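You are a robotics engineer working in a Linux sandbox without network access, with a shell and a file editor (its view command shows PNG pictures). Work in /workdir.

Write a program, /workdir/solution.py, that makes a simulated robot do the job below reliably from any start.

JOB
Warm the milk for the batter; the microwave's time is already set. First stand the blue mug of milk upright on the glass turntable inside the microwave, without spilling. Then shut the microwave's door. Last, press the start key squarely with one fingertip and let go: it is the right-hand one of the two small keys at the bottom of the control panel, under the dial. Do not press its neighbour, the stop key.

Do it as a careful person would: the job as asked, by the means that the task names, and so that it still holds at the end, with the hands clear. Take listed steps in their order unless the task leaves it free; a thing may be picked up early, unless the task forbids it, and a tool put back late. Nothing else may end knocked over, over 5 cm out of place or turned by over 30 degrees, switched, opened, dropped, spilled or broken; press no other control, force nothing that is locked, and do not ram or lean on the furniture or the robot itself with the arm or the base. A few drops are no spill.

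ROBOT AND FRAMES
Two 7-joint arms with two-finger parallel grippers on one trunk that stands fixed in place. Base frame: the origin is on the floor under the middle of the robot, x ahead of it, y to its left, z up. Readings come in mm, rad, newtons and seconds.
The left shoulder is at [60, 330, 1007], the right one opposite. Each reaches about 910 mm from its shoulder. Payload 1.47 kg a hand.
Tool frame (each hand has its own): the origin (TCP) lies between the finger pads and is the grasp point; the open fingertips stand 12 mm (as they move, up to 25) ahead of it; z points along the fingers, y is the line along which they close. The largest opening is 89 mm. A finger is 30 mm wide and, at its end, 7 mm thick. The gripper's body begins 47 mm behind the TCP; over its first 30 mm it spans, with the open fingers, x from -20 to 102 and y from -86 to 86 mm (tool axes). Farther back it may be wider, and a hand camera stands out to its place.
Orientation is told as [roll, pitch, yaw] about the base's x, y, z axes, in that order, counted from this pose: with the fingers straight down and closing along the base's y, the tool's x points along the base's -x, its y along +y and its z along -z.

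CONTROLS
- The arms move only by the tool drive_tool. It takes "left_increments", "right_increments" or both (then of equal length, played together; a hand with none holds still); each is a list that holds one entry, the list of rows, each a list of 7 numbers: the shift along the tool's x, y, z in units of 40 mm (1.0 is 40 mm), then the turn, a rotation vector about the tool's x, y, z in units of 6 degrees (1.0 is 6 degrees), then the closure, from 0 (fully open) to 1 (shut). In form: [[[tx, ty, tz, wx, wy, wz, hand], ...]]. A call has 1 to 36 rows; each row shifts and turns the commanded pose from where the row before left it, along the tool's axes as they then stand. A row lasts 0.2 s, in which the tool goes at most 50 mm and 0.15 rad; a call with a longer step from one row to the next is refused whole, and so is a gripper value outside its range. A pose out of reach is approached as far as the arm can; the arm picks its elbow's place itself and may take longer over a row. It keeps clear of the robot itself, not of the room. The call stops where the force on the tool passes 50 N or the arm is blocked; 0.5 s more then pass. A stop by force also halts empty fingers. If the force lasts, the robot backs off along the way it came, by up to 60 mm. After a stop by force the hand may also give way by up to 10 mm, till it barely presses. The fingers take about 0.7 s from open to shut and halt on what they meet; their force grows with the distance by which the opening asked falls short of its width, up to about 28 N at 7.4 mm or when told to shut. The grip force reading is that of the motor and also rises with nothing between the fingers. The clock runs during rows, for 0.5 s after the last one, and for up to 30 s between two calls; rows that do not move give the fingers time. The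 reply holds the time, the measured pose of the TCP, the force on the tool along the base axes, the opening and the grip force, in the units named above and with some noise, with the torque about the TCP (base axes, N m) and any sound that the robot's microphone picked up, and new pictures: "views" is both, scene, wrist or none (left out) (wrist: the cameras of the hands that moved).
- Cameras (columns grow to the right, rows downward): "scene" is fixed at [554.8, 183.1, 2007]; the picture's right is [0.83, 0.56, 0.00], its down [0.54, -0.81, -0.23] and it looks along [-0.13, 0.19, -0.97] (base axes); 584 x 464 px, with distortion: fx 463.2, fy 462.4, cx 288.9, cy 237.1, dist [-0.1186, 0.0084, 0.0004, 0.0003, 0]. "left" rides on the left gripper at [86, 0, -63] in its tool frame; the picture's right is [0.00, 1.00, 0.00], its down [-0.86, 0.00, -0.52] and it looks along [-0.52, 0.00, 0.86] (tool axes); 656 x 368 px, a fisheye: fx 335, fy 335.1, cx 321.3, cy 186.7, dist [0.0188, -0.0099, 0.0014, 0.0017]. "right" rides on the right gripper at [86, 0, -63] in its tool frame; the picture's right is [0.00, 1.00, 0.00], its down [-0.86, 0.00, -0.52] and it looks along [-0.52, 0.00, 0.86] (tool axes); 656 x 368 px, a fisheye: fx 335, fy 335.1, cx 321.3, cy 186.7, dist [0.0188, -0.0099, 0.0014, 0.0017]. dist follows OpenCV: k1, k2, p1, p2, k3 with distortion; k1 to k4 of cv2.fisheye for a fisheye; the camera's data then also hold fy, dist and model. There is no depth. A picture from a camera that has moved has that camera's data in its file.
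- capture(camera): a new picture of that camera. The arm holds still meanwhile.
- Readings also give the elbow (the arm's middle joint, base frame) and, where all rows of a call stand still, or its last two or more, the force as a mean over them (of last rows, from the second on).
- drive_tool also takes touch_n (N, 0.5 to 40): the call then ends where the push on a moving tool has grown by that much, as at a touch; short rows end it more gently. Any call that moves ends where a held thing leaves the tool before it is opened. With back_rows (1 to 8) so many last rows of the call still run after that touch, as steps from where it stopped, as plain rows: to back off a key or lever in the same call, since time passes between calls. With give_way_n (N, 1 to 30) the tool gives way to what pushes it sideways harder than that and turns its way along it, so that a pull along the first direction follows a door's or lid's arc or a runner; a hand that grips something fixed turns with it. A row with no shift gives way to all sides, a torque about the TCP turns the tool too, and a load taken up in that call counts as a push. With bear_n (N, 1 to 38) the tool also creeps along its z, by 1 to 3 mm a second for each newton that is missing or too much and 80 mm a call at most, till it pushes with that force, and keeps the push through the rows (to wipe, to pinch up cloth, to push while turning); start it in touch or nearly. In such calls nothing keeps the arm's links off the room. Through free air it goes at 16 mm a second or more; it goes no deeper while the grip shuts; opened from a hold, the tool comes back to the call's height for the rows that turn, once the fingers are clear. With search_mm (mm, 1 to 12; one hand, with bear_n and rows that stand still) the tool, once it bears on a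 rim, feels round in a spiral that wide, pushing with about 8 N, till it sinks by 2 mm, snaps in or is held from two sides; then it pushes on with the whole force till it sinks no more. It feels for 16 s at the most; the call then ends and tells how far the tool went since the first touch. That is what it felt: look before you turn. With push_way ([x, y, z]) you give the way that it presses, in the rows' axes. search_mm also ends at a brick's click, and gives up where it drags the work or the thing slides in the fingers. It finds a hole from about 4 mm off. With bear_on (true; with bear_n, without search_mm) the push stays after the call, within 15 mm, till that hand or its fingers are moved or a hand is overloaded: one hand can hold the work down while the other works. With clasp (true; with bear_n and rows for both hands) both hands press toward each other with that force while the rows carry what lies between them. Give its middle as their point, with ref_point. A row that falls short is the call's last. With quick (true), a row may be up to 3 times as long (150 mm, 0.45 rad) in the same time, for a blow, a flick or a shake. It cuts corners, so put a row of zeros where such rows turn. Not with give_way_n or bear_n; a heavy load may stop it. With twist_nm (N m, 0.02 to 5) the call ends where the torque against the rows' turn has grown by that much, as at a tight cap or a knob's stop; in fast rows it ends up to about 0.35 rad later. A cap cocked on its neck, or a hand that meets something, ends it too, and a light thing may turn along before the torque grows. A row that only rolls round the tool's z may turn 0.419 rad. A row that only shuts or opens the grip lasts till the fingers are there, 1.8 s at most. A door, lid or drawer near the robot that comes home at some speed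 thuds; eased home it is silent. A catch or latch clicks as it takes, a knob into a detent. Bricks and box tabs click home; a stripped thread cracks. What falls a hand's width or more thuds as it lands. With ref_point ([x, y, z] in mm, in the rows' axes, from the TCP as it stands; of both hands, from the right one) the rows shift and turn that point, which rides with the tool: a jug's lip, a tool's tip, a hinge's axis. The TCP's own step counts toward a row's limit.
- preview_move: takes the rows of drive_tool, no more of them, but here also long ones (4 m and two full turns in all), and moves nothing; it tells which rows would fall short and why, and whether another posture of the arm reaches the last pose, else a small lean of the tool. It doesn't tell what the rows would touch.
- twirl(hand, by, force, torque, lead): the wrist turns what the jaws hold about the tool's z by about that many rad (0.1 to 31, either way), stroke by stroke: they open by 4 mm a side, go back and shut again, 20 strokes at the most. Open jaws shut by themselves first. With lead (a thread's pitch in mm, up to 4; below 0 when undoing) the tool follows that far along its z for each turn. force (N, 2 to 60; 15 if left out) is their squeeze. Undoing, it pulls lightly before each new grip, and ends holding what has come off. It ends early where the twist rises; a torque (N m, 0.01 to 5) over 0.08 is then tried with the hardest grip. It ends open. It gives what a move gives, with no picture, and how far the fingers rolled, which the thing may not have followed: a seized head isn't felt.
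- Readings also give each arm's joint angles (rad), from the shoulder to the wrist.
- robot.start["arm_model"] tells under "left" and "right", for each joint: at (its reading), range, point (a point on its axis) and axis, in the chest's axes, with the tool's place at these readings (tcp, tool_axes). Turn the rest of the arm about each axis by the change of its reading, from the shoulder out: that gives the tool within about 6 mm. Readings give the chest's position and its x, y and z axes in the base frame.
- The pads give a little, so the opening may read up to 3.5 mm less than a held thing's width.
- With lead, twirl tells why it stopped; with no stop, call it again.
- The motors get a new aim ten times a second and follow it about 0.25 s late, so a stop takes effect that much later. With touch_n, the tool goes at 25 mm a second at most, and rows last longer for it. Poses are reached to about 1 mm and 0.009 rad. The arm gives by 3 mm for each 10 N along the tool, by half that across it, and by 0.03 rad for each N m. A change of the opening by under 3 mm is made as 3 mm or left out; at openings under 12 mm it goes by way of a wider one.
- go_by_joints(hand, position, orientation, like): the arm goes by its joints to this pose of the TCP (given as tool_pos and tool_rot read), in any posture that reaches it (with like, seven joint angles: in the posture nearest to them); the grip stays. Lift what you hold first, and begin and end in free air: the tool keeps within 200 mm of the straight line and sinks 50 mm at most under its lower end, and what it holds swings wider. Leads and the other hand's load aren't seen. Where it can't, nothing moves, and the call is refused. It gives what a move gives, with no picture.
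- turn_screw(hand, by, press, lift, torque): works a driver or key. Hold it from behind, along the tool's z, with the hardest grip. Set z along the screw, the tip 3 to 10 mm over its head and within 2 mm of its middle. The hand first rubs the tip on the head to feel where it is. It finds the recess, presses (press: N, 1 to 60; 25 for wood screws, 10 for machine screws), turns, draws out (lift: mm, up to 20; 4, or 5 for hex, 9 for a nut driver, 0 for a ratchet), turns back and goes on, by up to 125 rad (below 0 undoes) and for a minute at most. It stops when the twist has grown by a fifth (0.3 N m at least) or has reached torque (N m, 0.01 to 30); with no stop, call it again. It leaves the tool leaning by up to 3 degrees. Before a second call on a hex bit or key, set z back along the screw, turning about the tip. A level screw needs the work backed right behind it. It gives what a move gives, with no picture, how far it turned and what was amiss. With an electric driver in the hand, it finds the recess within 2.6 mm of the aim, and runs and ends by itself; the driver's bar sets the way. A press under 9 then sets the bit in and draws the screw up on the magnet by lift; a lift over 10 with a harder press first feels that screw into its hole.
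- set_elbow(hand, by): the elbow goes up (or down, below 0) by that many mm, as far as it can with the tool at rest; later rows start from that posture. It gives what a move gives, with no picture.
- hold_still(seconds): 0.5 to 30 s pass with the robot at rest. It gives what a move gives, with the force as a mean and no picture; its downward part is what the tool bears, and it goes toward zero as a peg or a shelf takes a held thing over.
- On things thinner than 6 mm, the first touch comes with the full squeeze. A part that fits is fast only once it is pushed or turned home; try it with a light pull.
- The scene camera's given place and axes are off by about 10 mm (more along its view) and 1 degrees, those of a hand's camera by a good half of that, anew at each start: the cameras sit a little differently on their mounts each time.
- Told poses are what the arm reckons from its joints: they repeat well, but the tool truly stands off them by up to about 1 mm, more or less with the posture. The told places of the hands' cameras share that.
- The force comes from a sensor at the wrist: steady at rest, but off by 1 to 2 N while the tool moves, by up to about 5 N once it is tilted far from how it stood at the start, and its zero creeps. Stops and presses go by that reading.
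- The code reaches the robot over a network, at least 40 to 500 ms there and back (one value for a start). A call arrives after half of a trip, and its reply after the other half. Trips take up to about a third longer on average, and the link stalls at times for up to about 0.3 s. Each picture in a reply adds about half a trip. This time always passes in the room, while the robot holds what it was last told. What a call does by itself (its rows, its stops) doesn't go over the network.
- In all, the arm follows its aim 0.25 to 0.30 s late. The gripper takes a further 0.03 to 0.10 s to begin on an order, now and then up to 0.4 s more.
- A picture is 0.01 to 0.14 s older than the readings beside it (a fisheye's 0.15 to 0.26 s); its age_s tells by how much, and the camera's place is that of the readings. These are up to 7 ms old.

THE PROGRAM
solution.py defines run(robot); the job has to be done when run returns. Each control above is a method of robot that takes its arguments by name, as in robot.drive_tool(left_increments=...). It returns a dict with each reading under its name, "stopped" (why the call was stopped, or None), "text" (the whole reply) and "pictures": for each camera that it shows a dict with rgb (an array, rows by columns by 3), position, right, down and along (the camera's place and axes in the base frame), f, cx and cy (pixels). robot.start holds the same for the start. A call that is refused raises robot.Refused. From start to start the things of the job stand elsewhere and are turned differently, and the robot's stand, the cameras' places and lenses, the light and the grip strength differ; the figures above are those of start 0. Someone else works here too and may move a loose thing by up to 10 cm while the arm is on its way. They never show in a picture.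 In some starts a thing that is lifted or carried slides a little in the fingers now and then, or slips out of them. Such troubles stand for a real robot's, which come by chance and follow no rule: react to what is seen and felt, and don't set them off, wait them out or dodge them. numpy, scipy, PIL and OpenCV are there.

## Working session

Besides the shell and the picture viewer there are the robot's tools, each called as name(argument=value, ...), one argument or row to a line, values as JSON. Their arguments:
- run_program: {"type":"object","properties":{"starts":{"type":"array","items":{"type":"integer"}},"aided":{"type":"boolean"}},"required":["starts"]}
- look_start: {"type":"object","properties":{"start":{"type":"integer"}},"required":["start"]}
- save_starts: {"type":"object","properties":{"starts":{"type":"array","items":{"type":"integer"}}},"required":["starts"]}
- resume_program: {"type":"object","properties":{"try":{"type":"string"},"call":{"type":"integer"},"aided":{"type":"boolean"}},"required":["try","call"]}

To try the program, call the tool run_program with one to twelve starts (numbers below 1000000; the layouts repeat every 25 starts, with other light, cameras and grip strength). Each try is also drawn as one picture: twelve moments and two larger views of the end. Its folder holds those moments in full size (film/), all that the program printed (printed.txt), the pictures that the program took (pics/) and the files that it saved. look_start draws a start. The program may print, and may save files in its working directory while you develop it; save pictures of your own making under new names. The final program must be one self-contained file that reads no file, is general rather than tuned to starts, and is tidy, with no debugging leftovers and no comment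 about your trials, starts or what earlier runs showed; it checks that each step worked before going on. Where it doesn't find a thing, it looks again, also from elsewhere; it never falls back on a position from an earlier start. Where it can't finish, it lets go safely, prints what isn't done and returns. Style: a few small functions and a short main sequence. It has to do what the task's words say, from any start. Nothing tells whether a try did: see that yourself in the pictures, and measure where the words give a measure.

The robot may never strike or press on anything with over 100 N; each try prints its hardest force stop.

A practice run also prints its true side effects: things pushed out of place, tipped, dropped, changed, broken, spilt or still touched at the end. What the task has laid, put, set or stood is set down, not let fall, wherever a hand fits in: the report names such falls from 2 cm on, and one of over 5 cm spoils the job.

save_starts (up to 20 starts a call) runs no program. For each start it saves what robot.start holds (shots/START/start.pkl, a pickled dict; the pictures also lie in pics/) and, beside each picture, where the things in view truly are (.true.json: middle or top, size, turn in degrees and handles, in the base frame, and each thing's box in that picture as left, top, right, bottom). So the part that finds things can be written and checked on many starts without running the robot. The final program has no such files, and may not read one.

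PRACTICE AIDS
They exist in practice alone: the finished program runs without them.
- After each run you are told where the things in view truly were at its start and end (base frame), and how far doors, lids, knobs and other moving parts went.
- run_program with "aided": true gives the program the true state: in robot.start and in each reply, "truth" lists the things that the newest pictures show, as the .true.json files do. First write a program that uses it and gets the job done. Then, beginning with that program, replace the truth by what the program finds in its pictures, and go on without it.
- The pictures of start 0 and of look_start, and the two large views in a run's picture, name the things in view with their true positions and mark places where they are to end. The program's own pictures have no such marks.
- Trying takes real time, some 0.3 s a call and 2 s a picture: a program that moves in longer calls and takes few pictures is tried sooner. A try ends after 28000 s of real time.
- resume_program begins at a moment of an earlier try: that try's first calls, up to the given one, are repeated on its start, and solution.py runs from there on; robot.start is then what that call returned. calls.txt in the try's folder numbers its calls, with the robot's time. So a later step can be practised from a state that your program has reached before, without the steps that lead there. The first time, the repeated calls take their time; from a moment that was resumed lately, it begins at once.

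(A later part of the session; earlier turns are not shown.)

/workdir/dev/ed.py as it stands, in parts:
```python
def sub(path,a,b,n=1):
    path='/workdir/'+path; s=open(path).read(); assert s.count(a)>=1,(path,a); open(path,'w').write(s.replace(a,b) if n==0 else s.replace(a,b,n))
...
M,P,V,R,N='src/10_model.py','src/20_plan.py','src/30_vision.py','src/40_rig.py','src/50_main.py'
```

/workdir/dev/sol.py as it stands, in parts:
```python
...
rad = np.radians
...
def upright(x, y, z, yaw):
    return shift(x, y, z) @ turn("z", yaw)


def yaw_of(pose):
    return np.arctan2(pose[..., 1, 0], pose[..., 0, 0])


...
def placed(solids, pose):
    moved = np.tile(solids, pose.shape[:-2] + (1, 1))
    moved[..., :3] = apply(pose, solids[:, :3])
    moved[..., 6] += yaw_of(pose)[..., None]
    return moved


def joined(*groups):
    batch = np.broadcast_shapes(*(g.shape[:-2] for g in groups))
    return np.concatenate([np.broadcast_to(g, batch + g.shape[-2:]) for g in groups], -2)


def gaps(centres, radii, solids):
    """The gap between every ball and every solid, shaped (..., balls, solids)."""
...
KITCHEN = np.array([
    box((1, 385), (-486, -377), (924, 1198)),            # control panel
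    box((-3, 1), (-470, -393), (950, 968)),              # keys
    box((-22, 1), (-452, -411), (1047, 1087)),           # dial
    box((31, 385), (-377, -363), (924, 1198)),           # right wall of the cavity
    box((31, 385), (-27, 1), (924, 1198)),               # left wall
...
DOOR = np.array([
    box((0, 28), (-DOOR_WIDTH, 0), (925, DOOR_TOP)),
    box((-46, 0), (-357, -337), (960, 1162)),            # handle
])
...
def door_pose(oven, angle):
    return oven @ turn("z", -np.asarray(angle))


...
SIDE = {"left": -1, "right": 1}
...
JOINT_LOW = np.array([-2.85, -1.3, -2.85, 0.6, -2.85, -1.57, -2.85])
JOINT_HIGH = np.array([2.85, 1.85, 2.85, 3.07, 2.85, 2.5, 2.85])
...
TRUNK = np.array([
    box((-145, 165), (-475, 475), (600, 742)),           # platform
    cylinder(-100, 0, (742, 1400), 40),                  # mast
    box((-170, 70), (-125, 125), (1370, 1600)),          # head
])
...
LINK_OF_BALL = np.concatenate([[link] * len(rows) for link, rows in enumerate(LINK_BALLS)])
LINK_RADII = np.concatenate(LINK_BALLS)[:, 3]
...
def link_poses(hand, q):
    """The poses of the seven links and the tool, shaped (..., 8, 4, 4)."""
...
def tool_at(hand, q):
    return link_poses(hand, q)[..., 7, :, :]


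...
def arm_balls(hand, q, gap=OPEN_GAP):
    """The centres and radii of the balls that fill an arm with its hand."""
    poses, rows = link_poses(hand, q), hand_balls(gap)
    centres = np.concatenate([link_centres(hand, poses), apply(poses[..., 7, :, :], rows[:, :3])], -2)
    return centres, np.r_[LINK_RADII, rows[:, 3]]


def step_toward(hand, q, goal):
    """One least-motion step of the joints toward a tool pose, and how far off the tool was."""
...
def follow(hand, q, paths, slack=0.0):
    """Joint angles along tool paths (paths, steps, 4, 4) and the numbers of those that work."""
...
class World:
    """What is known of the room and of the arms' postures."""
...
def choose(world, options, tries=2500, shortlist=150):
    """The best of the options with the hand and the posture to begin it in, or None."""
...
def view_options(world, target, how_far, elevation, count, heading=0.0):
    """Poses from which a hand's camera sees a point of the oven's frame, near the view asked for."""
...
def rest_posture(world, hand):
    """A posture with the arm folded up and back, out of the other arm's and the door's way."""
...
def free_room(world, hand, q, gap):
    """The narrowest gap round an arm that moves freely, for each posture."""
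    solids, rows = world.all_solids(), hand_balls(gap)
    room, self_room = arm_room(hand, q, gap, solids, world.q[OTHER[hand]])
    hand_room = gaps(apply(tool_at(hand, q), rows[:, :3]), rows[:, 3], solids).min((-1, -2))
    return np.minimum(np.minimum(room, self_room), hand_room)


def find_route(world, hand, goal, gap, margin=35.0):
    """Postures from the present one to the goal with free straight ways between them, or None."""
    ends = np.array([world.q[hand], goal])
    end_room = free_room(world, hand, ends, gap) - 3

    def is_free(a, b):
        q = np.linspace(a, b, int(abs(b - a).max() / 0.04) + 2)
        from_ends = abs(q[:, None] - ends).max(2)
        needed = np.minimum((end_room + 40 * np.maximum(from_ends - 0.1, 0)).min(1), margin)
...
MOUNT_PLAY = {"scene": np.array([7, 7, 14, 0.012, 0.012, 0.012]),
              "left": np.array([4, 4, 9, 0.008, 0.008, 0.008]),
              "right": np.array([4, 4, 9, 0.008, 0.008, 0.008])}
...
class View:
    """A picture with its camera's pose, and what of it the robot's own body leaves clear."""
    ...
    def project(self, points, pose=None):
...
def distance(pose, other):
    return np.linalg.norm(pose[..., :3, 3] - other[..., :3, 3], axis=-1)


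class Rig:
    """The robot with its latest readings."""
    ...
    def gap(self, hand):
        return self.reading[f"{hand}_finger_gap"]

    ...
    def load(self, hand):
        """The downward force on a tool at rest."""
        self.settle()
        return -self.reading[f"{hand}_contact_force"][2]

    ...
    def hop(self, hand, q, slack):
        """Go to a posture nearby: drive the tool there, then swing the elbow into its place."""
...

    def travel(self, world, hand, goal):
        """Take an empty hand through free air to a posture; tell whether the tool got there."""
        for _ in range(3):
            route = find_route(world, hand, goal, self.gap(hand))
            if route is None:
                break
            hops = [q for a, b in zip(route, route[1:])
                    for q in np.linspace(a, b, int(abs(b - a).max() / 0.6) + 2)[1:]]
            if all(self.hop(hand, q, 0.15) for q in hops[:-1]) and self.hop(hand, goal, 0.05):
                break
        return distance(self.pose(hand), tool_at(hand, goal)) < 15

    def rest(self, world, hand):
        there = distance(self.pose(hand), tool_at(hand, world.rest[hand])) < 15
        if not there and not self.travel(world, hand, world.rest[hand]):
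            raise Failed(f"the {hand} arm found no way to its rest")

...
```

```bash
cd /workdir; ls runs/033_start6022 runs/033_start6022/pics; cut -c1-260 runs/033_start6022/calls.txt; cat dev/trace.py; cat dev/build.sh
```

```text
runs/033_start6022:
calls.txt
film
film.png
pics
printed.txt
solution.py

runs/033_start6022/pics:
000_left.json
000_left.png
000_right.json
000_right.png
000_scene.json
000_scene.png
019_scene.json
019_scene.png
1 4.9 s drive_tool
2 7.5 s drive_tool
3 10.1 s drive_tool
4 11.2 s go_by_joints
5 13.6 s drive_tool
6 16.0 s drive_tool
7 17.0 s go_by_joints
8 20.0 s drive_tool
9 23.0 s drive_tool
10 24.1 s go_by_joints
11 26.9 s drive_tool
12 29.8 s drive_tool
13 30.8 s go_by_joints
14 31.9 s hold_still
15 32.0 s capture
16 35.5 s drive_tool
17 36.9 s go_by_joints
18 39.1 s drive_tool
19 40.7 s go_by_joints
20 42.7 s drive_tool
21 46.7 s drive_tool


import pickle, time, traceback
np.set_printoptions(precision=1,suppress=True,linewidth=170)
LOG=[]; OUT=[]; TRUTH={}; NOW=[0]
def say(*a): OUT.append('%d %.0fs '%(len(LOG)-1,NOW[0])+' '.join(str(x) for x in a))
class Spy:
    def __init__(s,r): s.r=r; s.start=r.start; s.Refused=r.Refused; s.take(r.start); LOG.append(('start','',{},r.start))
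    def take(s,rep):
        for t in rep.get('truth',[]): TRUTH[t['name']]=t
        NOW[0]=rep.get('t',NOW[0])
    def __getattr__(s,n):
        def f(**k):
            try: rep=getattr(s.r,n)(**k)
            except s.Refused as e: say('REFUSED',n,str(e)[:150]); raise
            s.take(rep); LOG.append((n,'',k,rep))
            if 't' in rep and n!='capture':
                extra=[l[:90] for l in rep['text'].split('\n') if not l.startswith(('left_','right_','chest','head pan','t:','right joints allow','left joints allow','stops so far','hardest press')) and 'as much as was asked' not in l]
                if extra: say(n[:5],extra)
            return rep
        return f
def oven_err(w):
    if 'microwave start button' not in TRUTH or 'microwave door' not in TRUTH: return ''
    p=np.array(TRUTH['microwave door']['pivot'][:2]); d=np.array(TRUTH['microwave start button']['centre'][:2])-p
    d=np.linalg.inv(upright(*p,0,np.arctan2(d[1],d[0])-np.arctan2(-453.4,-1.2)))@w.oven
    return np.r_[(apply(d,np.array([[0,-240,0.]]))[0]-[0,-240,0])[:2],np.degrees(yaw_of(d))]
def mug_err(w):
    if 'mug' not in TRUTH or w.mug is None: return None if w.mug is None else (np.linalg.inv(w.oven)@w.mug)[:3,3]
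    m=TRUTH['mug']; t=upright(m['centre'][0],m['centre'][1],m['foot_top_z'][0],rad(m['yaw']))@shift(-19)
    return np.r_[(w.mug-t)[:3,3],np.degrees(wrap(yaw_of(w.mug)-yaw_of(t)))]
def traced(name,tell):
    f=globals()[name]
    def g(*a,**k):
        r=f(*a,**k); t=tell(r,*a)
        if t is not None: say(name,*t)
        return r
    globals()[name]=g
traced('find_oven',lambda w,rig:(oven_err(w),'door %.1f'%np.degrees(w.door)))
traced('see',lambda v,rig,w,c:(c,'%.2f'%v.agreement,oven_err(w)))
traced('search_mug',lambda r,*a:('%.2f'%r[1],))
traced('guess_mug',lambda r,w,v:(r,mug_err(w)))
traced('inspect_mug',lambda r,rig,w:(r,mug_err(w)))
traced('choose',lambda p,*a:('None',) if p is None else None)
traced('still_fits',lambda r,*a:None if r else ('NO',))
traced('plan_carry',lambda r,w,k:(r[0].hand,'%.2f'%r[0].cost,{k:round(float(v[0]),2) for k,v in r[1].items() if k in('pitch','roll','heading','last_heading','x','y','depth')}))
traced('aim_at_mug',lambda r,rig,w,*a:(r is not None,mug_err(w)))
traced('slide_of',lambda r,*a:('%.1f %.1f %.2f'%(r[0],np.degrees(r[1]),r[2]),))
traced('carry',lambda r,rig,w,h,p,m,e:(r,'gap',rig.gap(h),'load %.1f'%(-rig.reading[h+'_contact_force'][2]-e)))
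traced('set_down',lambda r,rig,w,h,m:('z %.1f'%((rig.pose(h)@m)[2,3]),))
traced('push_home',lambda r,rig,w,h,s:(r,'%.1f'%distance(rig.pose(h),s)))
traced('push_door',lambda r,rig,w,a:(r,'%.0f -> %.1f'%(np.degrees(a),np.degrees(w.door))))
PATCH=[]
traced('display_patch',lambda r,*a:(PATCH.append(r),('%.3f'%(PATCH[-1]@PATCH[-2]),) if len(PATCH)%2==0 else None)[1])
traced('press_key',lambda r,*a:(r,))
_travel=Rig.travel
def travel(s,w,h,goal):
    n=len(LOG); r=_travel(s,w,h,goal); d=abs(s.q[h]-goal).max()
    if not r or d>.3 or len(LOG)-n>20: say('travel',h,r,'dq %.2f'%d,'calls',len(LOG)-n)
    return r
Rig.travel=travel
_run=run
def run(robot):
    t=time.process_time()
    try: _run(Spy(robot))
    except Exception: traceback.print_exc(); say('CRASH',traceback.format_exc()[-600:]); print(OUT[-1])
    finally:
        say('end cpu %.0f'%(time.process_time()-t))
        pickle.dump(LOG,open('log.pkl','wb')); open('trace.txt','w').write('\n'.join(OUT)+'\n')
#!/bin/bash
# build.sh [extra files]: concatenates src into dev/sol.py and solution.py
cd /workdir; cat src/*.py > dev/sol.py; cat dev/sol.py "$@" > solution.py
```

View /workdir/runs/033_start6022/film.png

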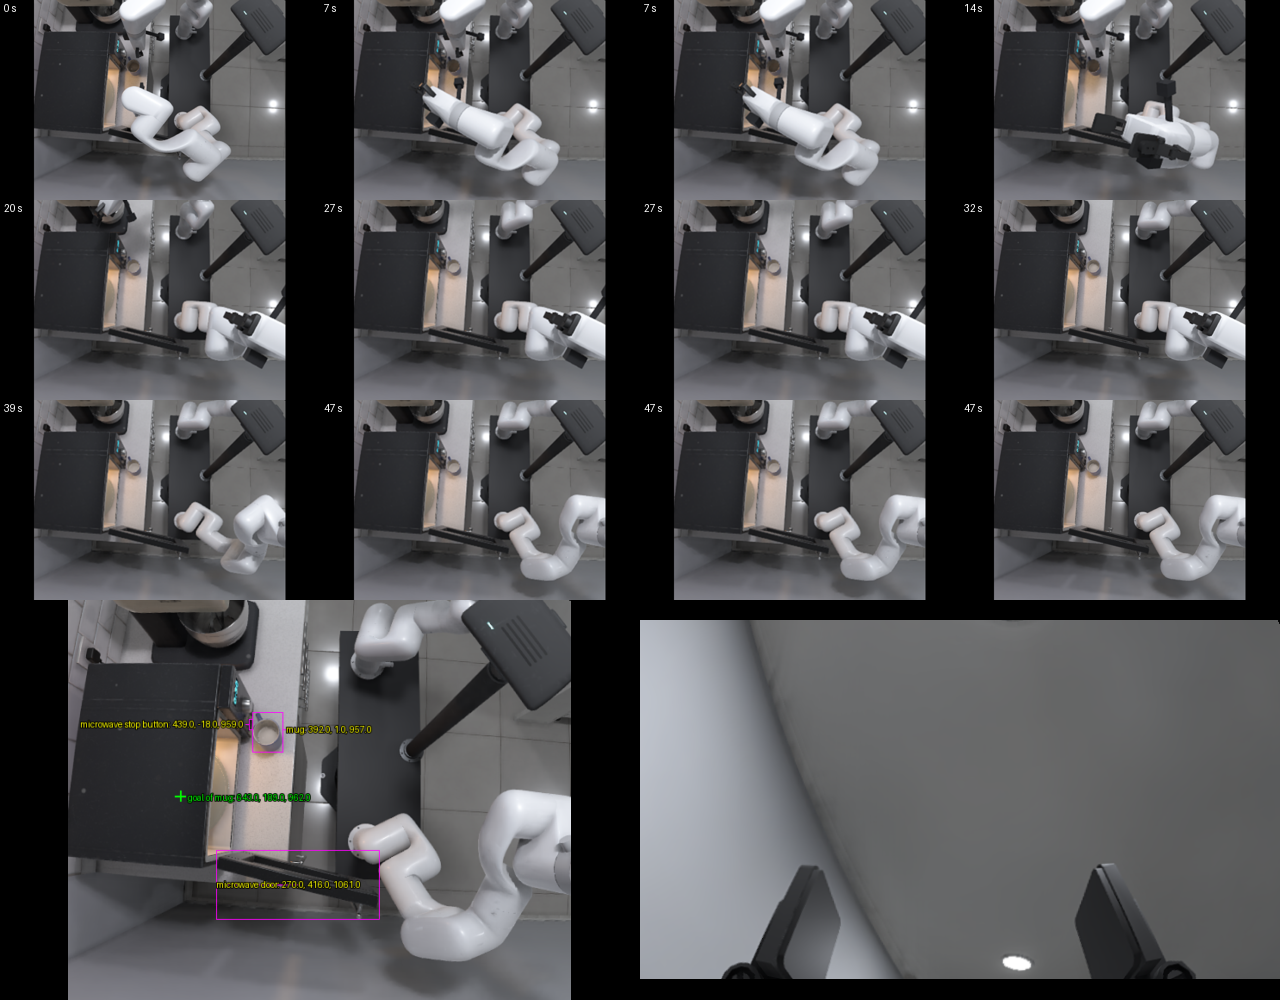

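```bash
cd /workdir; cp solution.py dev/clean_033.py; dev/build.sh dev/trace.py; cat runs/033_start6022/pics/000_scene.json
```

```text
{"position": [230.1, 302.2, 2012.3], "right": [-0.9997, -0.0225, 0.0], "down": [-0.0224, 0.9955, -0.0923], "along": [0.0021, -0.0923, -0.9957], "f": 416.0, "cx": 288.9, "cy": 237.1, "fy": 415.2, "dist": [-0.1186, 0.0084, 0.0004, 0.0003, 0], "model": "radial", "age_s": 0.068}
```

run_program(
  starts=[6022],
  aided=true,
)

```text
start 6022: the program ran to its end; ended at 163 s after 76 calls; force stops 0; side effects: none; picture: runs/034_start6022/film.png
truly, at the start (base frame, mm): mug middle [392.0, 1.0, 957.0], turned -62.0 degrees; microwave plate top [643.0, 189.0, 962.0], turned -92.0 degrees; microwave door middle [270.0, 416.0, 1061.0], turned to 100.0 degrees (shut 0.0, open 100.0); microwave start button middle [438.0, -62.0, 959.0], slid to -0.0 (shut 0.0, open 2.0); microwave stop button middle [439.0, -18.0, 959.0], slid to -0.0 (shut 0.0, open 2.0); microwave time dial middle [429.0, -40.0, 1067.0], turned to 30.0 degrees (shut 0.0, open 330.0); stand mixer beater middle [546.0, -336.0, 1036.0], turned to -0.0 degrees (shut 0.0, open 180.0); microwave turntable middle [643.0, 189.0, 958.0], turned to 0.0 degrees (shut 0.0, open 90.0); mixer bowl middle [546.0, -354.0, 1026.0], turned -92.0 degrees; stand mixer head middle [627.0, -339.0, 1196.0], turned to -0.0 degrees (shut 0.0, open 50.0)
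truly, at the end (base frame, mm): mug middle [639.0, 162.0, 1009.0], turned -40.0 degrees; microwave door middle [270.0, 416.0, 1061.0], turned to 100.0 degrees (shut 0.0, open 100.0); microwave start button middle [438.0, -62.0, 959.0], slid to -0.0 (shut 0.0, open 2.0); microwave stop button middle [439.0, -18.0, 959.0], slid to -0.0 (shut 0.0, open 2.0); microwave time dial middle [429.0, -40.0, 1067.0], turned to 30.0 degrees (shut 0.0, open 330.0); microwave turntable middle [643.0, 189.0, 958.0], turned to -0.0 degrees (shut 0.0, open 90.0)
truly, parts that move: microwave door turns from 0 (shut) to 100 (open) degrees: 100 at the start, 100 to 100 on the way, 100 at the end; microwave start button slides from 0 (shut) to 2 (open) mm: -0 at the start, -0 to -0 on the way, -0 at the end; microwave stop button slides from 0 (shut) to 2 (open) mm: -0 at the start, -0 to -0 on the way, -0 at the end; microwave time dial turns from 0 (shut) to 330 (open) degrees: 30 at the start, 30 to 30 on the way, 30 at the end; stand mixer beater turns from 0 (shut) to 180 (open) degrees: -0 at the start, -0 to -0 on the way, -0 at the end; microwave turntable turns from 0 (shut) to 90 (open) degrees: 0 at the start, 0 to 0 on the way, -0 at the end; stand mixer head turns from 0 (shut) to 50 (open) degrees: -0 at the start, -0 to -0 on the way, -0 at the end
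Not done: shutting the door, pressing the start key; the robot's shoulder stands in the door's swing.
```

```bash
cd /workdir; cat > solution.py <<'E'
import pickle
def run(robot):
    print(robot.start["text"])
    pickle.dump(robot.start, open("start.pkl","wb"))
    robot.capture(camera="scene"); robot.capture(camera="left"); robot.capture(camera="right")
E
```

```text
(no output)
```

resume_program(
  try="033_start6022",
  call=19,
)

```text
start 6022: the program ran to its end; ended at 41 s after 3 calls; force stops 0; side effects: none; picture: runs/035_start6022/film.png
truly, at the start (base frame, mm): mug middle [392.0, 1.0, 957.0], turned -62.0 degrees; microwave plate top [643.0, 189.0, 962.0], turned -92.0 degrees; microwave door middle [270.0, 416.0, 1061.0], turned to 100.0 degrees (shut 0.0, open 100.0); microwave start button middle [438.0, -62.0, 959.0], slid to -0.0 (shut 0.0, open 2.0); microwave stop button middle [439.0, -18.0, 959.0], slid to -0.0 (shut 0.0, open 2.0); microwave time dial middle [429.0, -40.0, 1067.0], turned to 30.0 degrees (shut 0.0, open 330.0); stand mixer beater middle [546.0, -336.0, 1036.0], turned to -0.0 degrees (shut 0.0, open 180.0); microwave turntable middle [643.0, 189.0, 958.0], turned to 0.0 degrees (shut 0.0, open 90.0); mixer bowl middle [546.0, -354.0, 1026.0], turned -92.0 degrees; stand mixer head middle [627.0, -339.0, 1196.0], turned to -0.0 degrees (shut 0.0, open 50.0)
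truly, at the end (base frame, mm): mug middle [392.0, 1.0, 957.0], turned -62.0 degrees; microwave door middle [270.0, 416.0, 1061.0], turned to 100.0 degrees (shut 0.0, open 100.0); microwave stop button middle [439.0, -18.0, 959.0], slid to -0.0 (shut 0.0, open 2.0)
truly, parts that move: microwave door turns from 0 (shut) to 100 (open) degrees: 100 at the start, 100 to 100 on the way, 100 at the end; microwave start button slides from 0 (shut) to 2 (open) mm: -0 at the start, -0 to -0 on the way, -0 at the end; microwave stop button slides from 0 (shut) to 2 (open) mm: -0 at the start, -0 to -0 on the way, -0 at the end; microwave time dial turns from 0 (shut) to 330 (open) degrees: 30 at the start, 30 to 30 on the way, 30 at the end; stand mixer beater turns from 0 (shut) to 180 (open) degrees: -0 at the start, -0 to -0 on the way, -0 at the end; microwave turntable turns from 0 (shut) to 90 (open) degrees: 0 at the start, 0 to 0 on the way, 0 at the end; stand mixer head turns from 0 (shut) to 50 (open) degrees: -0 at the start, -0 to -0 on the way, -0 at the end
t: 40.7
left_tool_pos: [-159.0, 344.6, 1710.0]
left_tool_rot: [3.07, -0.091, 0.639]
left_contact_force: [0.4, -1.0, 0.0]
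left_wrist_torque: [-0.14, -0.07, 0.01]
left_finger_gap: 88.9
left_finger_force: 0.1
left_joint angles: [1.08, -0.946, 0.524, 1.78, 0.374, -0.96, -2.271]
left_elbow: [-62.8, 504.0, 1215.1]
right_tool_pos: [55.2, -328.5, 1782.8]
right_tool_rot: [2.862, 0.106, -1.511]
right_contact_force: [-2.3, 0.0, 5.4]
right_wrist_torque: [0.08, 0.56, 0.08]
right_finger_gap: 88.9
right_finger_force: 0.1
right_joint angles: [-0.304, -0.901, -0.005, 1.7, -0.014, -0.501, -1.178]
right_elbow: [-127.9, -271.0, 1230.2]
chest position: [0.1, -0.0, 1006.8]
chest axes: [[1.0, -0.0001, 0.0], [0.0001, 1.0, 0.0], [0.0, 0.0, 1.0]]
```

resume_program(
  try="033_start6022",
  call=20,
)

```text
start 6022: the program ran to its end; ended at 43 s after 3 calls; force stops 0; side effects: none; picture: runs/036_start6022/film.png
truly, at the start (base frame, mm): mug middle [392.0, 1.0, 957.0], turned -62.0 degrees; microwave plate top [643.0, 189.0, 962.0], turned -92.0 degrees; microwave door middle [270.0, 416.0, 1061.0], turned to 100.0 degrees (shut 0.0, open 100.0); microwave start button middle [438.0, -62.0, 959.0], slid to -0.0 (shut 0.0, open 2.0); microwave stop button middle [439.0, -18.0, 959.0], slid to -0.0 (shut 0.0, open 2.0); microwave time dial middle [429.0, -40.0, 1067.0], turned to 30.0 degrees (shut 0.0, open 330.0); stand mixer beater middle [546.0, -336.0, 1036.0], turned to -0.0 degrees (shut 0.0, open 180.0); microwave turntable middle [643.0, 189.0, 958.0], turned to 0.0 degrees (shut 0.0, open 90.0); mixer bowl middle [546.0, -354.0, 1026.0], turned -92.0 degrees; stand mixer head middle [627.0, -339.0, 1196.0], turned to -0.0 degrees (shut 0.0, open 50.0)
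truly, at the end (base frame, mm): mug middle [392.0, 1.0, 957.0], turned -62.0 degrees; microwave door middle [270.0, 416.0, 1061.0], turned to 100.0 degrees (shut 0.0, open 100.0); microwave stop button middle [439.0, -18.0, 959.0], slid to -0.0 (shut 0.0, open 2.0)
truly, parts that move: microwave door turns from 0 (shut) to 100 (open) degrees: 100 at the start, 100 to 100 on the way, 100 at the end; microwave start button slides from 0 (shut) to 2 (open) mm: -0 at the start, -0 to -0 on the way, -0 at the end; microwave stop button slides from 0 (shut) to 2 (open) mm: -0 at the start, -0 to -0 on the way, -0 at the end; microwave time dial turns from 0 (shut) to 330 (open) degrees: 30 at the start, 30 to 30 on the way, 30 at the end; stand mixer beater turns from 0 (shut) to 180 (open) degrees: -0 at the start, -0 to -0 on the way, -0 at the end; microwave turntable turns from 0 (shut) to 90 (open) degrees: 0 at the start, 0 to 0 on the way, 0 at the end; stand mixer head turns from 0 (shut) to 50 (open) degrees: -0 at the start, -0 to -0 on the way, -0 at the end
t: 42.7
left_tool_pos: [-188.4, 342.5, 1678.8]
left_tool_rot: [3.124, -0.068, 0.178]
left_contact_force: [0.6, -1.0, -0.1]
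left_wrist_torque: [-0.14, -0.1, 0.01]
left_finger_gap: 88.9
left_finger_force: 0.1
left_joint angles: [1.178, -0.909, 0.703, 1.789, 0.534, -1.077, -2.108]
left_elbow: [-49.8, 508.0, 1219.1]
right_tool_pos: [55.2, -328.5, 1782.8]
right_tool_rot: [2.862, 0.106, -1.511]
right_contact_force: [-2.1, 0.5, 5.7]
right_wrist_torque: [0.17, 0.52, 0.06]
right_finger_gap: 88.9
right_finger_force: 0.1
right_joint angles: [-0.304, -0.901, -0.005, 1.7, -0.014, -0.501, -1.178]
right_elbow: [-127.9, -271.0, 1230.2]
left joints allow a turn about the tool's z of: [5.76, -6.283]
the left upper arm leant on something, up to 14 N
chest position: [0.1, -0.0, 1006.8]
chest axes: [[1.0, 0.0, 0.0], [0.0, 1.0, 0.0], [0.0, 0.0, 1.0]]
stops so far: 1
stopped in row 8 (left hand): the arm was blocked; the commanded pose is now the measured one
```

```bash
cd /workdir; dev/build.sh; cd dev; cat > w1.py <<'E'
import pickle,numpy as np
from sol import *
np.set_printoptions(precision=1,suppress=True,linewidth=170)
L=pickle.load(open('../runs/034_start6022/log.pkl','rb'))
T={t['name']:t for t in L[0][3]['truth']}
p=np.array(T['microwave door']['pivot'][:2]); d=np.array(T['microwave start button']['centre'][:2])-p
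oven=upright(*p,0,np.arctan2(d[1],d[0])-np.arctan2(-453.4,-1.2))
print('hinge',p,np.degrees(yaw_of(oven)),'dist to shoulder axis',np.linalg.norm(p-[60,330]))
sol=joined(placed(DOOR,door_pose(oven,rad(100))),placed(KITCHEN,oven),TRUNK)
for q in ([1.08, -0.946, 0.524, 1.78, 0.374, -0.96, -2.271],[1.178, -0.909, 0.703, 1.789, 0.534, -1.077, -2.108]):
    c,r=arm_balls('left',np.array(q)); g=gaps(c,r,sol)
    for l in range(6):
        gl=g[:len(LINK_RADII)][LINK_OF_BALL==l]; print(l,gl.min(),np.unravel_index(gl.argmin(),gl.shape))
E
OMP_NUM_THREADS=1 python3 w1.py; cat ../runs/034_start6022/trace.txt; grep -l "leant" ../runs/*/trace.txt ../runs/*/printed.txt; grep -h "leant" ../runs/*/trace.txt
```

```text
hinge [456. 391.] -2.1238137940618707 dist to shoulder axis 400.67068772247364
0 39.669158935546875 (np.int64(8), np.int64(0))
1 33.493507385253906 (np.int64(5), np.int64(0))
2 63.727874755859375 (np.int64(0), np.int64(0))
3 97.28546142578125 (np.int64(0), np.int64(0))
4 101.3118896484375 (np.int64(6), np.int64(21))
5 139.77554321289062 (np.int64(0), np.int64(21))
0 39.942657470703125 (np.int64(8), np.int64(0))
1 22.94640350341797 (np.int64(5), np.int64(0))
2 48.36077880859375 (np.int64(0), np.int64(0))
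3 95.9307861328125 (np.int64(0), np.int64(0))
4 88.92880249023438 (np.int64(5), np.int64(21))
5 142.68008422851562 (np.int64(0), np.int64(21))
0 0s find_oven [ 0.3 -2.3  0.3] door 100.0
15 32s see scene 0.85 [ 0.4 -2.3  0.3]
28 55s see right 0.96 [ 1.4 -2.7 -0. ]
28 55s search_mug 0.62
28 55s search_mug 1.66
28 55s guess_mug True [ 0.4 -2.1  0.  42.6]
33 64s see right 1.00 [ 1.4 -2.6 -0. ]
33 64s search_mug 1.68
33 64s inspect_mug True [ 0.7 -1.9  0.  -1.3]
33 64s plan_carry left 2.50 {'pitch': 0.23, 'roll': 0.0, 'depth': 29.84, 'heading': -0.24, 'last_heading': 0.16, 'x': 175.12, 'y': -206.73}
51 106s see left 0.99 [ 1.1 -2.6  0. ]
51 106s aim_at_mug True [-0.1 -0.5  0.  -1.3]
62 127s slide_of -0.4 0.9 0.66
66 132s slide_of -0.1 0.5 0.65
67 137s carry True gap 78.3 load 4.5
69 143s set_down z 961.0
76 163s see left 0.97 [ 0.8 -2.3  0.1]
76 163s search_mug 1.18
76 163s inspect_mug True [-4.8 -2.2  0.  -0.3]
76 163s end cpu 15
../runs/007_start17/printed.txt
../runs/007_start22/printed.txt
../runs/007_start24/printed.txt
../runs/007_start4/printed.txt
../runs/008_start17/printed.txt
../runs/011_start24/printed.txt
../runs/012_start17/printed.txt
../runs/036_start6022/printed.txt
```

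```bash
cd /workdir; ls runs/036_start6022 runs/036_start6022/pics; grep -h -B0 "leant" runs/007_start*/printed.txt runs/008_start17/printed.txt runs/011_start24/printed.txt runs/012_start17/printed.txt | cut -c1-250; cd dev; cat > w2.py <<'E'
import pickle,json,glob,numpy as np,cv2
from sol import *
exec(open('w1.py').read().split("print('hinge'")[0])
S=pickle.load(open('../runs/036_start6022/start.pkl','rb'))
class R: start=S
rig=Rig(R)
f=sorted(glob.glob('../runs/036_start6022/pics/*scene.png'))[-1]
pic=json.load(open(f[:-3]+'json')); pic['rgb']=cv2.imread(f)[...,::-1]
mounts={c:np.zeros(6) for c in MOUNT_PLAY}
v=View('scene',pic,rig,mounts)
k=5
im=cv2.resize(np.ascontiguousarray(pic['rgb'][...,::-1]),None,fx=k,fy=k,interpolation=cv2.INTER_CUBIC)
im=(255*(im/255.)**0.6).astype(np.uint8)
c=v.project(np.array([[60,430,1100.]]))[0]*k
x,y=int(c[0]),int(c[1])
cv2.imwrite('z.png',im[max(y-400,0):y+400,max(x-600,0):x+500])
E
OMP_NUM_THREADS=1 python3 w2.py
```

```text
runs/036_start6022:
calls.txt
film
film.png
pics
printed.txt
solution.py
start.pkl

runs/036_start6022/pics:
029_scene.json
029_scene.png
030_left.json
030_left.png
031_right.json
031_right.png
  48 drive l t 93.5 [211.0, 452.2, 1198.5] F [0.5, -0.1, 0.1] gap 0.0  ['the left upper arm leant on something, up to 14 N', "stopped in row 10 (left hand): the force on the tool changed by as much as was asked; the commanded pose now lies on the row
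  49 drive l t 95.1 [210.8, 452.2, 1199.8] F [-0.7, 3.4, -0.9] gap 0.0  ['the left upper arm leant on something, up to 36 N', 'hardest press of base, trunk or arm so far: 34 N', 'stops so far: 1, the hardest at 70 N', 'stopped in row 5 (left hand): t
--
  71 drive l t 134.6 [161.7, 443.5, 1197.6] F [-0.2, 0.5, -0.2] gap 0.0  ['the left upper arm leant on something, up to 18 N', "stopped in row 9 (left hand): the force on the tool changed by as much as was asked; the commanded pose now lies on the ro
  72 drive l t 136.1 [160.8, 442.8, 1198.4] F [1.7, 3.4, 0.4] gap 0.0  ['the left upper arm leant on something, up to 39 N', 'hardest press of base, trunk or arm so far: 37 N', 'stops so far: 1, the hardest at 61 N', 'stopped in row 4 (left hand): th
--
  58 drive l t 117.0 [192.3, 411.9, 1197.4] F [0.1, -0.1, 0.1] gap 0.0  ['the left upper arm leant on something, up to 17 N', "stopped in row 11 (left hand): the force on the tool changed by as much as was asked; the commanded pose now lies on the ro
  59 drive l t 118.5 [192.1, 405.3, 1197.7] F [0.0, -0.1, 0.0] gap 0.0  ['the left upper arm leant on something, up to 49 N', 'hardest press of base, trunk or arm so far: 48 N', 'stops so far: 1', 'stopped in row 4 (left hand): the arm was blocked (u
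--
  51 drive l t 92.1 [165.0, 439.0, 1195.0] F [0.0, 0.6, 0.0] gap 0.0  ['the left upper arm leant on something, up to 19 N', "stopped in row 8 (left hand): the force on the tool changed by as much as was asked; the commanded pose now lies on the row's
  52 drive l t 93.5 [165.0, 438.7, 1196.5] F [2.3, 4.6, 1.0] gap 0.0  ['the left upper arm leant on something, up to 62 N', 'hardest press of base, trunk or arm so far: 60 N', 'stops so far: 1, the hardest at 92 N', 'stopped in row 4 (left hand): the
--
  17 drive l t 37.5 [193.1, 448.6, 1201.5] F [0.6, 0.1, -0.2] gap 0.0  ['the left upper arm leant on something, up to 7 N', "stopped in row 5 (left hand): the force on the tool changed by as much as was asked; the commanded pose now lies on the row's
--
  25 drive l t 54.6 [184.4, 447.9, 1200.6] F [0.6, 0.4, 0.3] gap 0.0  ['the left upper arm leant on something, up to 7 N', "stopped in row 4 (left hand): the force on the tool changed by as much as was asked; the commanded pose now lies on the row's 
--
  61 drive l t 116.6 [309.5, 450.4, 1202.3] F [0.4, 0.9, 0.4] gap 0.0  ['the left upper arm leant on something, up to 10 N', "stopped in row 23 (left hand): the force on the tool changed by as much as was asked; the commanded pose now lies on the row
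--
  82 drive l t 153.0 [226.5, 450.3, 1186.7] F [0.8, 0.6, 0.7] gap 0.0  ['the left upper arm leant on something, up to 6 N', "stopped in row 5 (left hand): the force on the tool changed by as much as was asked; the commanded pose now lies on the row's
--
  22 drive l t 59.9 [210.3, 411.2, 1204.4] F [-0.1, 0.1, -0.1] gap 0.0  ['the left upper arm leant on something, up to 13 N', "stopped in row 32 (left hand): the force on the tool changed by as much as was asked; the commanded pose now lies on the ro
  24 drive l t 63.0 [220.3, 489.9, 1204.7] F [-0.2, 0.0, -0.1] gap 0.0  ['the left upper arm leant on something, up to 35 N', 'hardest press of base, trunk or arm so far: 35 N']
--
  25 drive l t 65.8 [220.7, 490.4, 1205.0] F [-0.4, 0.2, 0.0] gap 0.0  ['the left upper arm leant on something, up to 62 N', 'hardest press of base, trunk or arm so far: 61 N', 'stops so far: 1', 'stopped in row 3 (left hand): the arm was blocked (up
--
  26 drive l t 68.6 [227.9, 494.1, 1206.5] F [-0.8, 0.0, 0.1] gap 0.0  ['the left upper arm leant on something, up to 62 N', 'hardest press of base, trunk or arm so far: 62 N', 'stops so far: 2', 'stopped in row 4 (left hand): the arm was blocked (up
--
  27 drive l t 70.3 [221.8, 516.8, 1219.2] F [-0.4, 0.1, 0.1] gap 0.0  ['the left upper arm leant on something, up to 51 N', 'hardest press of base, trunk or arm so far: 62 N', 'stops so far: 3', 'stopped in row 5 (left hand): the arm was blocked (up
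--
  28 drive l t 72.7 [308.9, 464.2, 1269.4] F [0.0, 0.0, -0.1] gap 0.0  ['the left upper arm leant on something, up to 46 N', 'hardest press of base, trunk or arm so far: 62 N', 'stops so far: 3']
  29 go_by l t 73.8 [308.6, 464.6, 1269.4] F [-0.3, 0.1, -0.2] gap 0.0 [-0.47  0.12  0.12  0.03  0.22 -0.14 -0.24] ['the left upper arm leant on something, up to 45 N', 'hardest press of base, trunk or arm so far: 62 N', 'stops so far: 4', 'stopped (
--
  30 drive l t 84.6 [386.1, 387.6, 1372.0] F [-0.1, 0.0, -0.3] gap 0.0  ['the left upper arm leant on something, up to 44 N', 'hardest press of base, trunk or arm so far: 62 N', 'stops so far: 4']
  31 drive l t 88.2 [428.8, 308.1, 1430.4] F [0.1, 0.2, -0.1] gap 0.0  ['the left upper arm leant on something, up to 61 N', 'hardest press of base, trunk or arm so far: 62 N', 'stops so far: 5', 'stopped in row 8 (left hand): the arm was blocked (up
--
  32 drive l t 90.5 [407.1, 319.7, 1483.3] F [0.6, 0.0, 0.1] gap 0.0  ['the left upper arm leant on something, up to 47 N', 'hardest press of base, trunk or arm so far: 62 N', 'stops so far: 5']
  33 go_by l t 93.4 [411.0, 317.8, 1473.6] F [0.8, 0.2, -0.1] gap 0.0 [-0.2   0.03  0.13  0.01  0.02  0.02 -0.04] ['the left upper arm leant on something, up to 54 N', 'hardest press of base, trunk or arm so far: 62 N', 'stops so far: 6', 'stopped (l
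--
  34 drive l t 96.0 [433.2, 388.4, 1532.2] F [0.5, 0.1, 0.4] gap 0.0  ['the left upper arm leant on something, up to 45 N', 'hardest press of base, trunk or arm so far: 62 N', 'stops so far: 6']
--
  41 go_by l t 109.3 [484.6, 545.2, 1284.3] F [0.4, 0.2, 0.7] gap 0.0 [-0.31 -0.01  0.33  0.   -0.02 -0.    0.01] ['the left upper arm leant on something, up to 41 N', 'hardest press of base, trunk or arm so far: 62 N', 'stops so far: 7', 'stopped (l
--
  42 drive l t 112.0 [449.7, 531.7, 1297.1] F [0.3, -0.2, 0.9] gap 0.0  ['the left upper arm leant on something, up to 28 N', 'hardest press of base, trunk or arm so far: 62 N', 'stops so far: 7']
  43 go_by l t 113.4 [448.8, 532.3, 1296.4] F [0.4, -0.3, 0.1] gap 0.0 [-0.44 -0.03  0.48 -0.   -0.04 -0.01  0.03] ['the left upper arm leant on something, up to 29 N', 'hardest press of base, trunk or arm so far: 62 N', 'stops so far: 8', 'stopped (
--
  44 drive l t 115.9 [467.6, 533.9, 1231.9] F [-1.1, 0.6, 1.1] gap 0.0  ['the left upper arm leant on something, up to 60 N', 'hardest press of base, trunk or arm so far: 62 N', 'stops so far: 9', 'stopped in row 8 (left hand): the arm was blocked (u
--
  24 drive l t 70.3 [196.2, 449.3, 1194.8] F [0.6, -0.1, 0.1] gap 0.0  ['the left upper arm leant on something, up to 8 N', "stopped in row 31 (left hand): the force on the tool changed by as much as was asked; the commanded pose now lies on the row'
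--
  32 drive l t 92.9 [189.1, 439.7, 1202.2] F [0.3, 0.4, 0.5] gap 0.0  ['the left upper arm leant on something, up to 7 N', "stopped in row 30 (left hand): the force on the tool changed by as much as was asked; the commanded pose now lies on the row's
--
  42 drive l t 118.0 [219.0, 441.0, 1200.6] F [0.5, 0.5, 0.3] gap 0.0  ['the left upper arm leant on something, up to 8 N', "stopped in row 30 (left hand): the force on the tool changed by as much as was asked; the commanded pose now lies on the row'
```

View /workdir/dev/z.png

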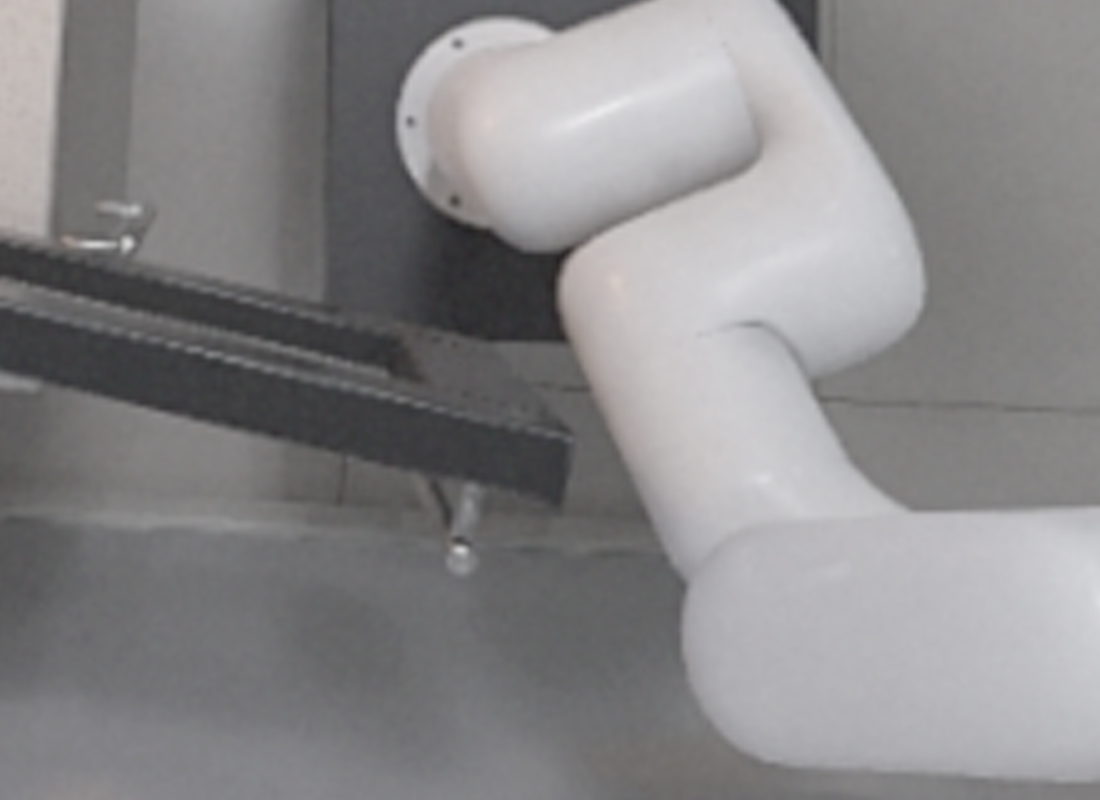

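```bash
cd /workdir/dev; cat > w3.py <<'E'
import pickle,glob,numpy as np
from sol import *
np.set_printoptions(precision=2,suppress=True,linewidth=170)
H=[]
for f in sorted(glob.glob('../runs/0[23]*/log.pkl')):
    L=pickle.load(open(f,'rb'))
    T={}
    for e in L:
        for t in e[3].get('truth',[]): T.setdefault(t['name'],t)
    if 'microwave door' not in T or 'microwave start button' not in T: continue
    p=np.array(T['microwave door']['pivot'][:2]); d=np.array(T['microwave start button']['centre'][:2])-p
    oven=upright(*p,0,np.arctan2(d[1],d[0])-np.arctan2(-453.4,-1.2))
    L=[e for e in L if 'left_joint angles' in e[3]]
    for i in range(2,len(L)):
        if L[i][0]=='go_by_joints' and L[i-1][0]=='drive_tool':
            h=L[i][2]['hand']; q=[np.array(L[j][3][h+'_joint angles']) for j in (i-2,i-1,i)]
            H.append((f[8:21],i,h,q[0],q[1],q[2],np.array(L[i][2]['like']),oven))
pickle.dump(H,open('hops.pkl','wb'))
rows=[]
for f,i,h,q0,q1,q2,like,oven in H:
    poses=tool_at(h,np.linspace(q0,like,16))
    tr,al=follow(h,q0[None],poses[None],1.0)
    d=lambda a,b: distance(*link_poses(h,np.array([a,b]))).max()
    rows.append((abs(like-q0).max(),d(q1,like),d(q1,tr[0,-1]) if len(al) else np.nan,d(q2,like),d(tr[0,-1],like) if len(al) else np.nan))
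rows=np.array(rows); print(len(rows),np.isnan(rows[:,2]).sum())
print(np.nanpercentile(rows,[50,75,90,97,99,100],axis=0))
E
OMP_NUM_THREADS=1 python3 w3.py
```

```text
456 0
[[  0.52  29.02   2.23   3.11  28.76]
 [  0.57  44.96   3.48   5.8   44.88]
 [  0.6   66.69   4.89  10.82  65.96]
 [  0.64  90.57   6.98  18.93  90.59]
 [  0.87 114.21  10.1   25.83 115.68]
 [  1.14 150.02  39.76  39.77 149.59]]
```

```bash
cd /workdir; ls dev | head -100; cat dev/ed.py; ls *.md dev/*.md dev/*.txt 2>/dev/null; grep -h "REFUSED" runs/*/trace.txt runs/*/printed.txt | sed 's/^[0-9 s]*//' | cut -c1-200 | sort | uniq -c | sort -rn | head
```

```text
a.txt
aided1.py
b.txt
base0.py
brief.sh
build.sh
clean_033.py
common.py
dims.pkl
e1.py
ed.py
fitdims.py
hops.npy
hops.pkl
kin0.py
logs.py
m0.png
m18.png
m9.png
mont.py
montage.py
o1.txt
o2.txt
o3.txt
offline.py
probe1.py
probe2.py
probe3.py
sol.py
solution_final.py
solution_run016.py
spy.py
t1.py
t10.py
t11.py
t12.py
t13.py
t14.py
t15.py
t16.py
t2.py
t3.py
t4.py
t5.py
t6.py
t7.py
t8.py
t9.py
trace.py
v1.py
v10.py
v11.py
v12.py
v13.py
v14.py
v15.py
v16.py
v17.py
v18.py
v19.py
v2.py
v20.py
v21.py
v22.py
v23.py
v24.py
v25.py
v26.py
v27.py
v3.py
v4.py
v5.py
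v6.py
v7.py
v8.py
v9.py
vt.py
w1.py
w2.py
w3.py
z.png
z11.png
z15.png
z21.png
z9.png
za.png
zb.png
zc.png
zd.png
zt0.png
zt1.png
zt2.png
zt7.png
def sub(path,a,b,n=1):
    path='/workdir/'+path; s=open(path).read(); assert s.count(a)>=1,(path,a); open(path,'w').write(s.replace(a,b) if n==0 else s.replace(a,b,n))
def between(path,a,b,new):
    path='/workdir/'+path; s=open(path).read(); i=s.index(a); j=s.index(b,i) if b else len(s); open(path,'w').write(s[:i]+new+s[j:])
M,P,V,R,N='src/10_model.py','src/20_plan.py','src/30_vision.py','src/40_rig.py','src/50_main.py'
dev/a.txt
dev/b.txt
dev/o1.txt
dev/o2.txt
dev/o3.txt
      1 REFUSED go_by_joints it found no way there; nothing moved
```

```bash
cd /workdir/dev; cat > p1.py <<'E'
from ed import *
sub(P,'''def find_route(world''','''def hops_needed(world, hand, goal, gap):
    """In how many hops to go to a posture nearby, so that the elbow, which strays in each, keeps clear."""
    for count in (1, 2, 3, 5, 8):
        meant = np.linspace(world.q[hand], goal, 6 * count + 1)
        tracks, alive = follow(hand, meant[:-1:6], tool_at(hand, meant[1:].reshape(count, 6, 7)), 1)
        needed = min(free_room(world, hand, meant, gap).min() - 4, 28)
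        if len(alive) == count and free_room(world, hand, tracks, gap).min() > needed:
            break
    return count


def find_route(world''')
sub(R,'''    def travel(self, world, hand, goal):''','''    def stride(self, world, hand, q, slack):
        """Go to a posture nearby in one hop, or in several exact ones where room is scarce."""
        count = hops_needed(world, hand, q, self.gap(hand))
        return all(self.hop(hand, part, slack if count == 1 else 0.03)
                   for part in np.linspace(self.q[hand], q, count + 1)[1:])

    def travel(self, world, hand, goal):''')
sub(R,'''            hops = [q for a, b in zip(route, route[1:])
                    for q in np.linspace(a, b, int(abs(b - a).max() / 0.6) + 2)[1:]]
            if all(self.hop(hand, q, 0.15) for q in hops[:-1]) and self.hop(hand, goal, 0.05):
''','''            stops = [q for a, b in zip(route, route[1:])
                     for q in np.linspace(a, b, int(abs(b - a).max() / 0.6) + 2)[1:]]
            if all(self.stride(world, hand, q, 0.05 if q is stops[-1] else 0.15) for q in stops):
''')
E
python3 p1.py; ./build.sh; cd /workdir/dev; cat > w4.py <<'E'
import pickle,glob,numpy as np,time
from sol import *
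np.set_printoptions(precision=1,suppress=True,linewidth=170)
rows=[]
for f in sorted(glob.glob('../runs/0[23]*/log.pkl')):
    L=pickle.load(open(f,'rb'))
    T={}
    for e in L:
        for t in e[3].get('truth',[]): T.setdefault(t['name'],t)
    if 'microwave door' not in T or 'microwave start button' not in T: continue
    p=np.array(T['microwave door']['pivot'][:2]); d=np.array(T['microwave start button']['centre'][:2])-p
    oven=upright(*p,0,np.arctan2(d[1],d[0])-np.arctan2(-453.4,-1.2))
    door=rad(100); M=[]
    for e in L:
        for t in e[3].get('truth',[]):
            if t['name']=='microwave door':
                c=(np.linalg.inv(oven)@np.r_[t['centre'],1])[:2]; door=-np.arctan2(c[0],-c[1])+np.arctan2(14,186)
        if 'left_joint angles' in e[3]: M.append(e+(door,))
    L=M
    for i in range(2,len(L)):
        if L[i][0]=='go_by_joints' and L[i-1][0]=='drive_tool':
            h=L[i][2]['hand']; S=L[i-2][3]; like=np.array(L[i][2]['like']); g=S[h+'_finger_gap']
            w=World(oven,L[i][4],None,{k:np.array(S[k+'_joint angles']) for k in SIDE},{},TRUNK,[],{})
            meant=np.linspace(w.q[h],like,10); tr,al=follow(h,meant[:1],tool_at(h,meant)[None],1)
            t=time.time(); n=hops_needed(w,h,like,g)
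            rows.append((free_room(w,h,meant,g).min(),free_room(w,h,tr,g).min() if len(al) else np.nan,n,time.time()-t))
            if rows[-1][1]<20 and rows[-1][1]<rows[-1][0]-4: print(f[8:21],i,h,np.array(rows[-1]),round(np.degrees(w.door)))
rows=np.array(rows); print(len(rows),np.unique(rows[:,2],return_counts=True),rows[:,3].max())
E
OMP_NUM_THREADS=1 python3 w4.py
```

```text
032_start4015 68 right [47.5 19.2  3.   0. ] 100
034_start6022 66 left [37.8 17.6  3.   0. ] 100
456 (array([1., 2., 3.]), array([448,   6,   2])) 0.02927684783935547
```

```bash
cd /workdir/dev; cat > w5.py <<'E'
import pickle,sys,numpy as np,time
import sol
from sol import *
np.set_printoptions(precision=1,suppress=True,linewidth=170)
old=sys.argv[1]=='old'
if old: sol.hops_needed=lambda *a:1
class Fake(Rig):
    def __init__(s,q):
        s.q=q; s.low=[]; s.robot=s; s.Refused=KeyError; s.calls=0; s.closure={h:0.0 for h in SIDE}
    def pose(s,h): return tool_at(h,s.q[h])
    def gap(s,h): return 89.
    def note(s,r): return r
    def drive(s,h,poses,step=14,**k):
        s.calls+=1; q=s.q[h][None]; tr=[]
        for p in poses:
            for _ in range(4): q=np.clip(step_toward(h,q,p[None])[0],JOINT_LOW-.07,JOINT_HIGH+.07)
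            tr.append(q[0])
        s.low.append(free_room(s.w,h,np.array(tr),89).min()); s.q[h]=q[0]
    def go_by_joints(s,hand,position,orientation,like):
        s.calls+=1
        s.low.append(free_room(s.w,hand,np.linspace(s.q[hand],like,6),89).min()); s.q[hand]=np.array(like); return {'stopped':None}
res=[];calls=0
for name,oven in (('22',upright(456,391,0,rad(-2.1))),('19',upright(594,382,0,rad(-4))),('14',upright(684,-362,0,rad(-51)))):
    w=World(oven,rad(100),oven@upright(-80,-350,910,1),{h:np.array([0,-.9,0,1.7,0,-.5,0]) for h in SIDE},{},TRUNK,[],{})
    w.rest={h:rest_posture(w,h) for h in SIDE}; w.q.update(w.rest)
    rig=Fake(w.q); rig.w=w
    for k in range(45):
        tgt=[((15,-260,1040),430,rad(30)),((-80,-350,965),260,rad(58)),((195,-195,1017),380,rad(20))][k%3]
        plan=choose(w,view_options(w,*tgt,60),100,3)
        if plan is None: continue
        for goal in (plan.start,w.rest[plan.hand]):
            ends=free_room(w,plan.hand,np.array([w.q[plan.hand],goal]),89).min()
            rig.low=[1e3]; ok=rig.travel(w,plan.hand,goal); res.append((min(rig.low),ends,ok))
    calls+=rig.calls
res=np.array(res); print(sys.argv[1],len(res),'ok',res[:,2].mean(),'calls',calls); print(res[np.argsort(res[:,0])[:14],:2].T)
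E
(OMP_NUM_THREADS=1 python3 w5.py old > a.txt 2>&1 &  OMP_NUM_THREADS=1 python3 w5.py new > b.txt 2>&1; wait); cat a.txt b.txt
```

```text
old 270 ok 1.0 calls 2375
[[ 0.   5.6  6.6 10.  14.2 16.5 18.  18.5 19.  19.5 19.6 19.6 20.9 21.4]
 [48.4 13.8 24.  50.6 13.8 16.7 18.  19.4 20.9 62.9 19.7 35.8 20.9 28.3]]
new 270 ok 1.0 calls 2448
[[13.8 14.2 16.5 18.  18.5 19.6 20.2 20.9 22.1 23.8 24.  24.1 25.1 25.1]
 [13.8 13.8 16.7 18.  19.4 19.7 24.  20.9 50.6 20.9 24.  24.1 16.7 19.5]]
```

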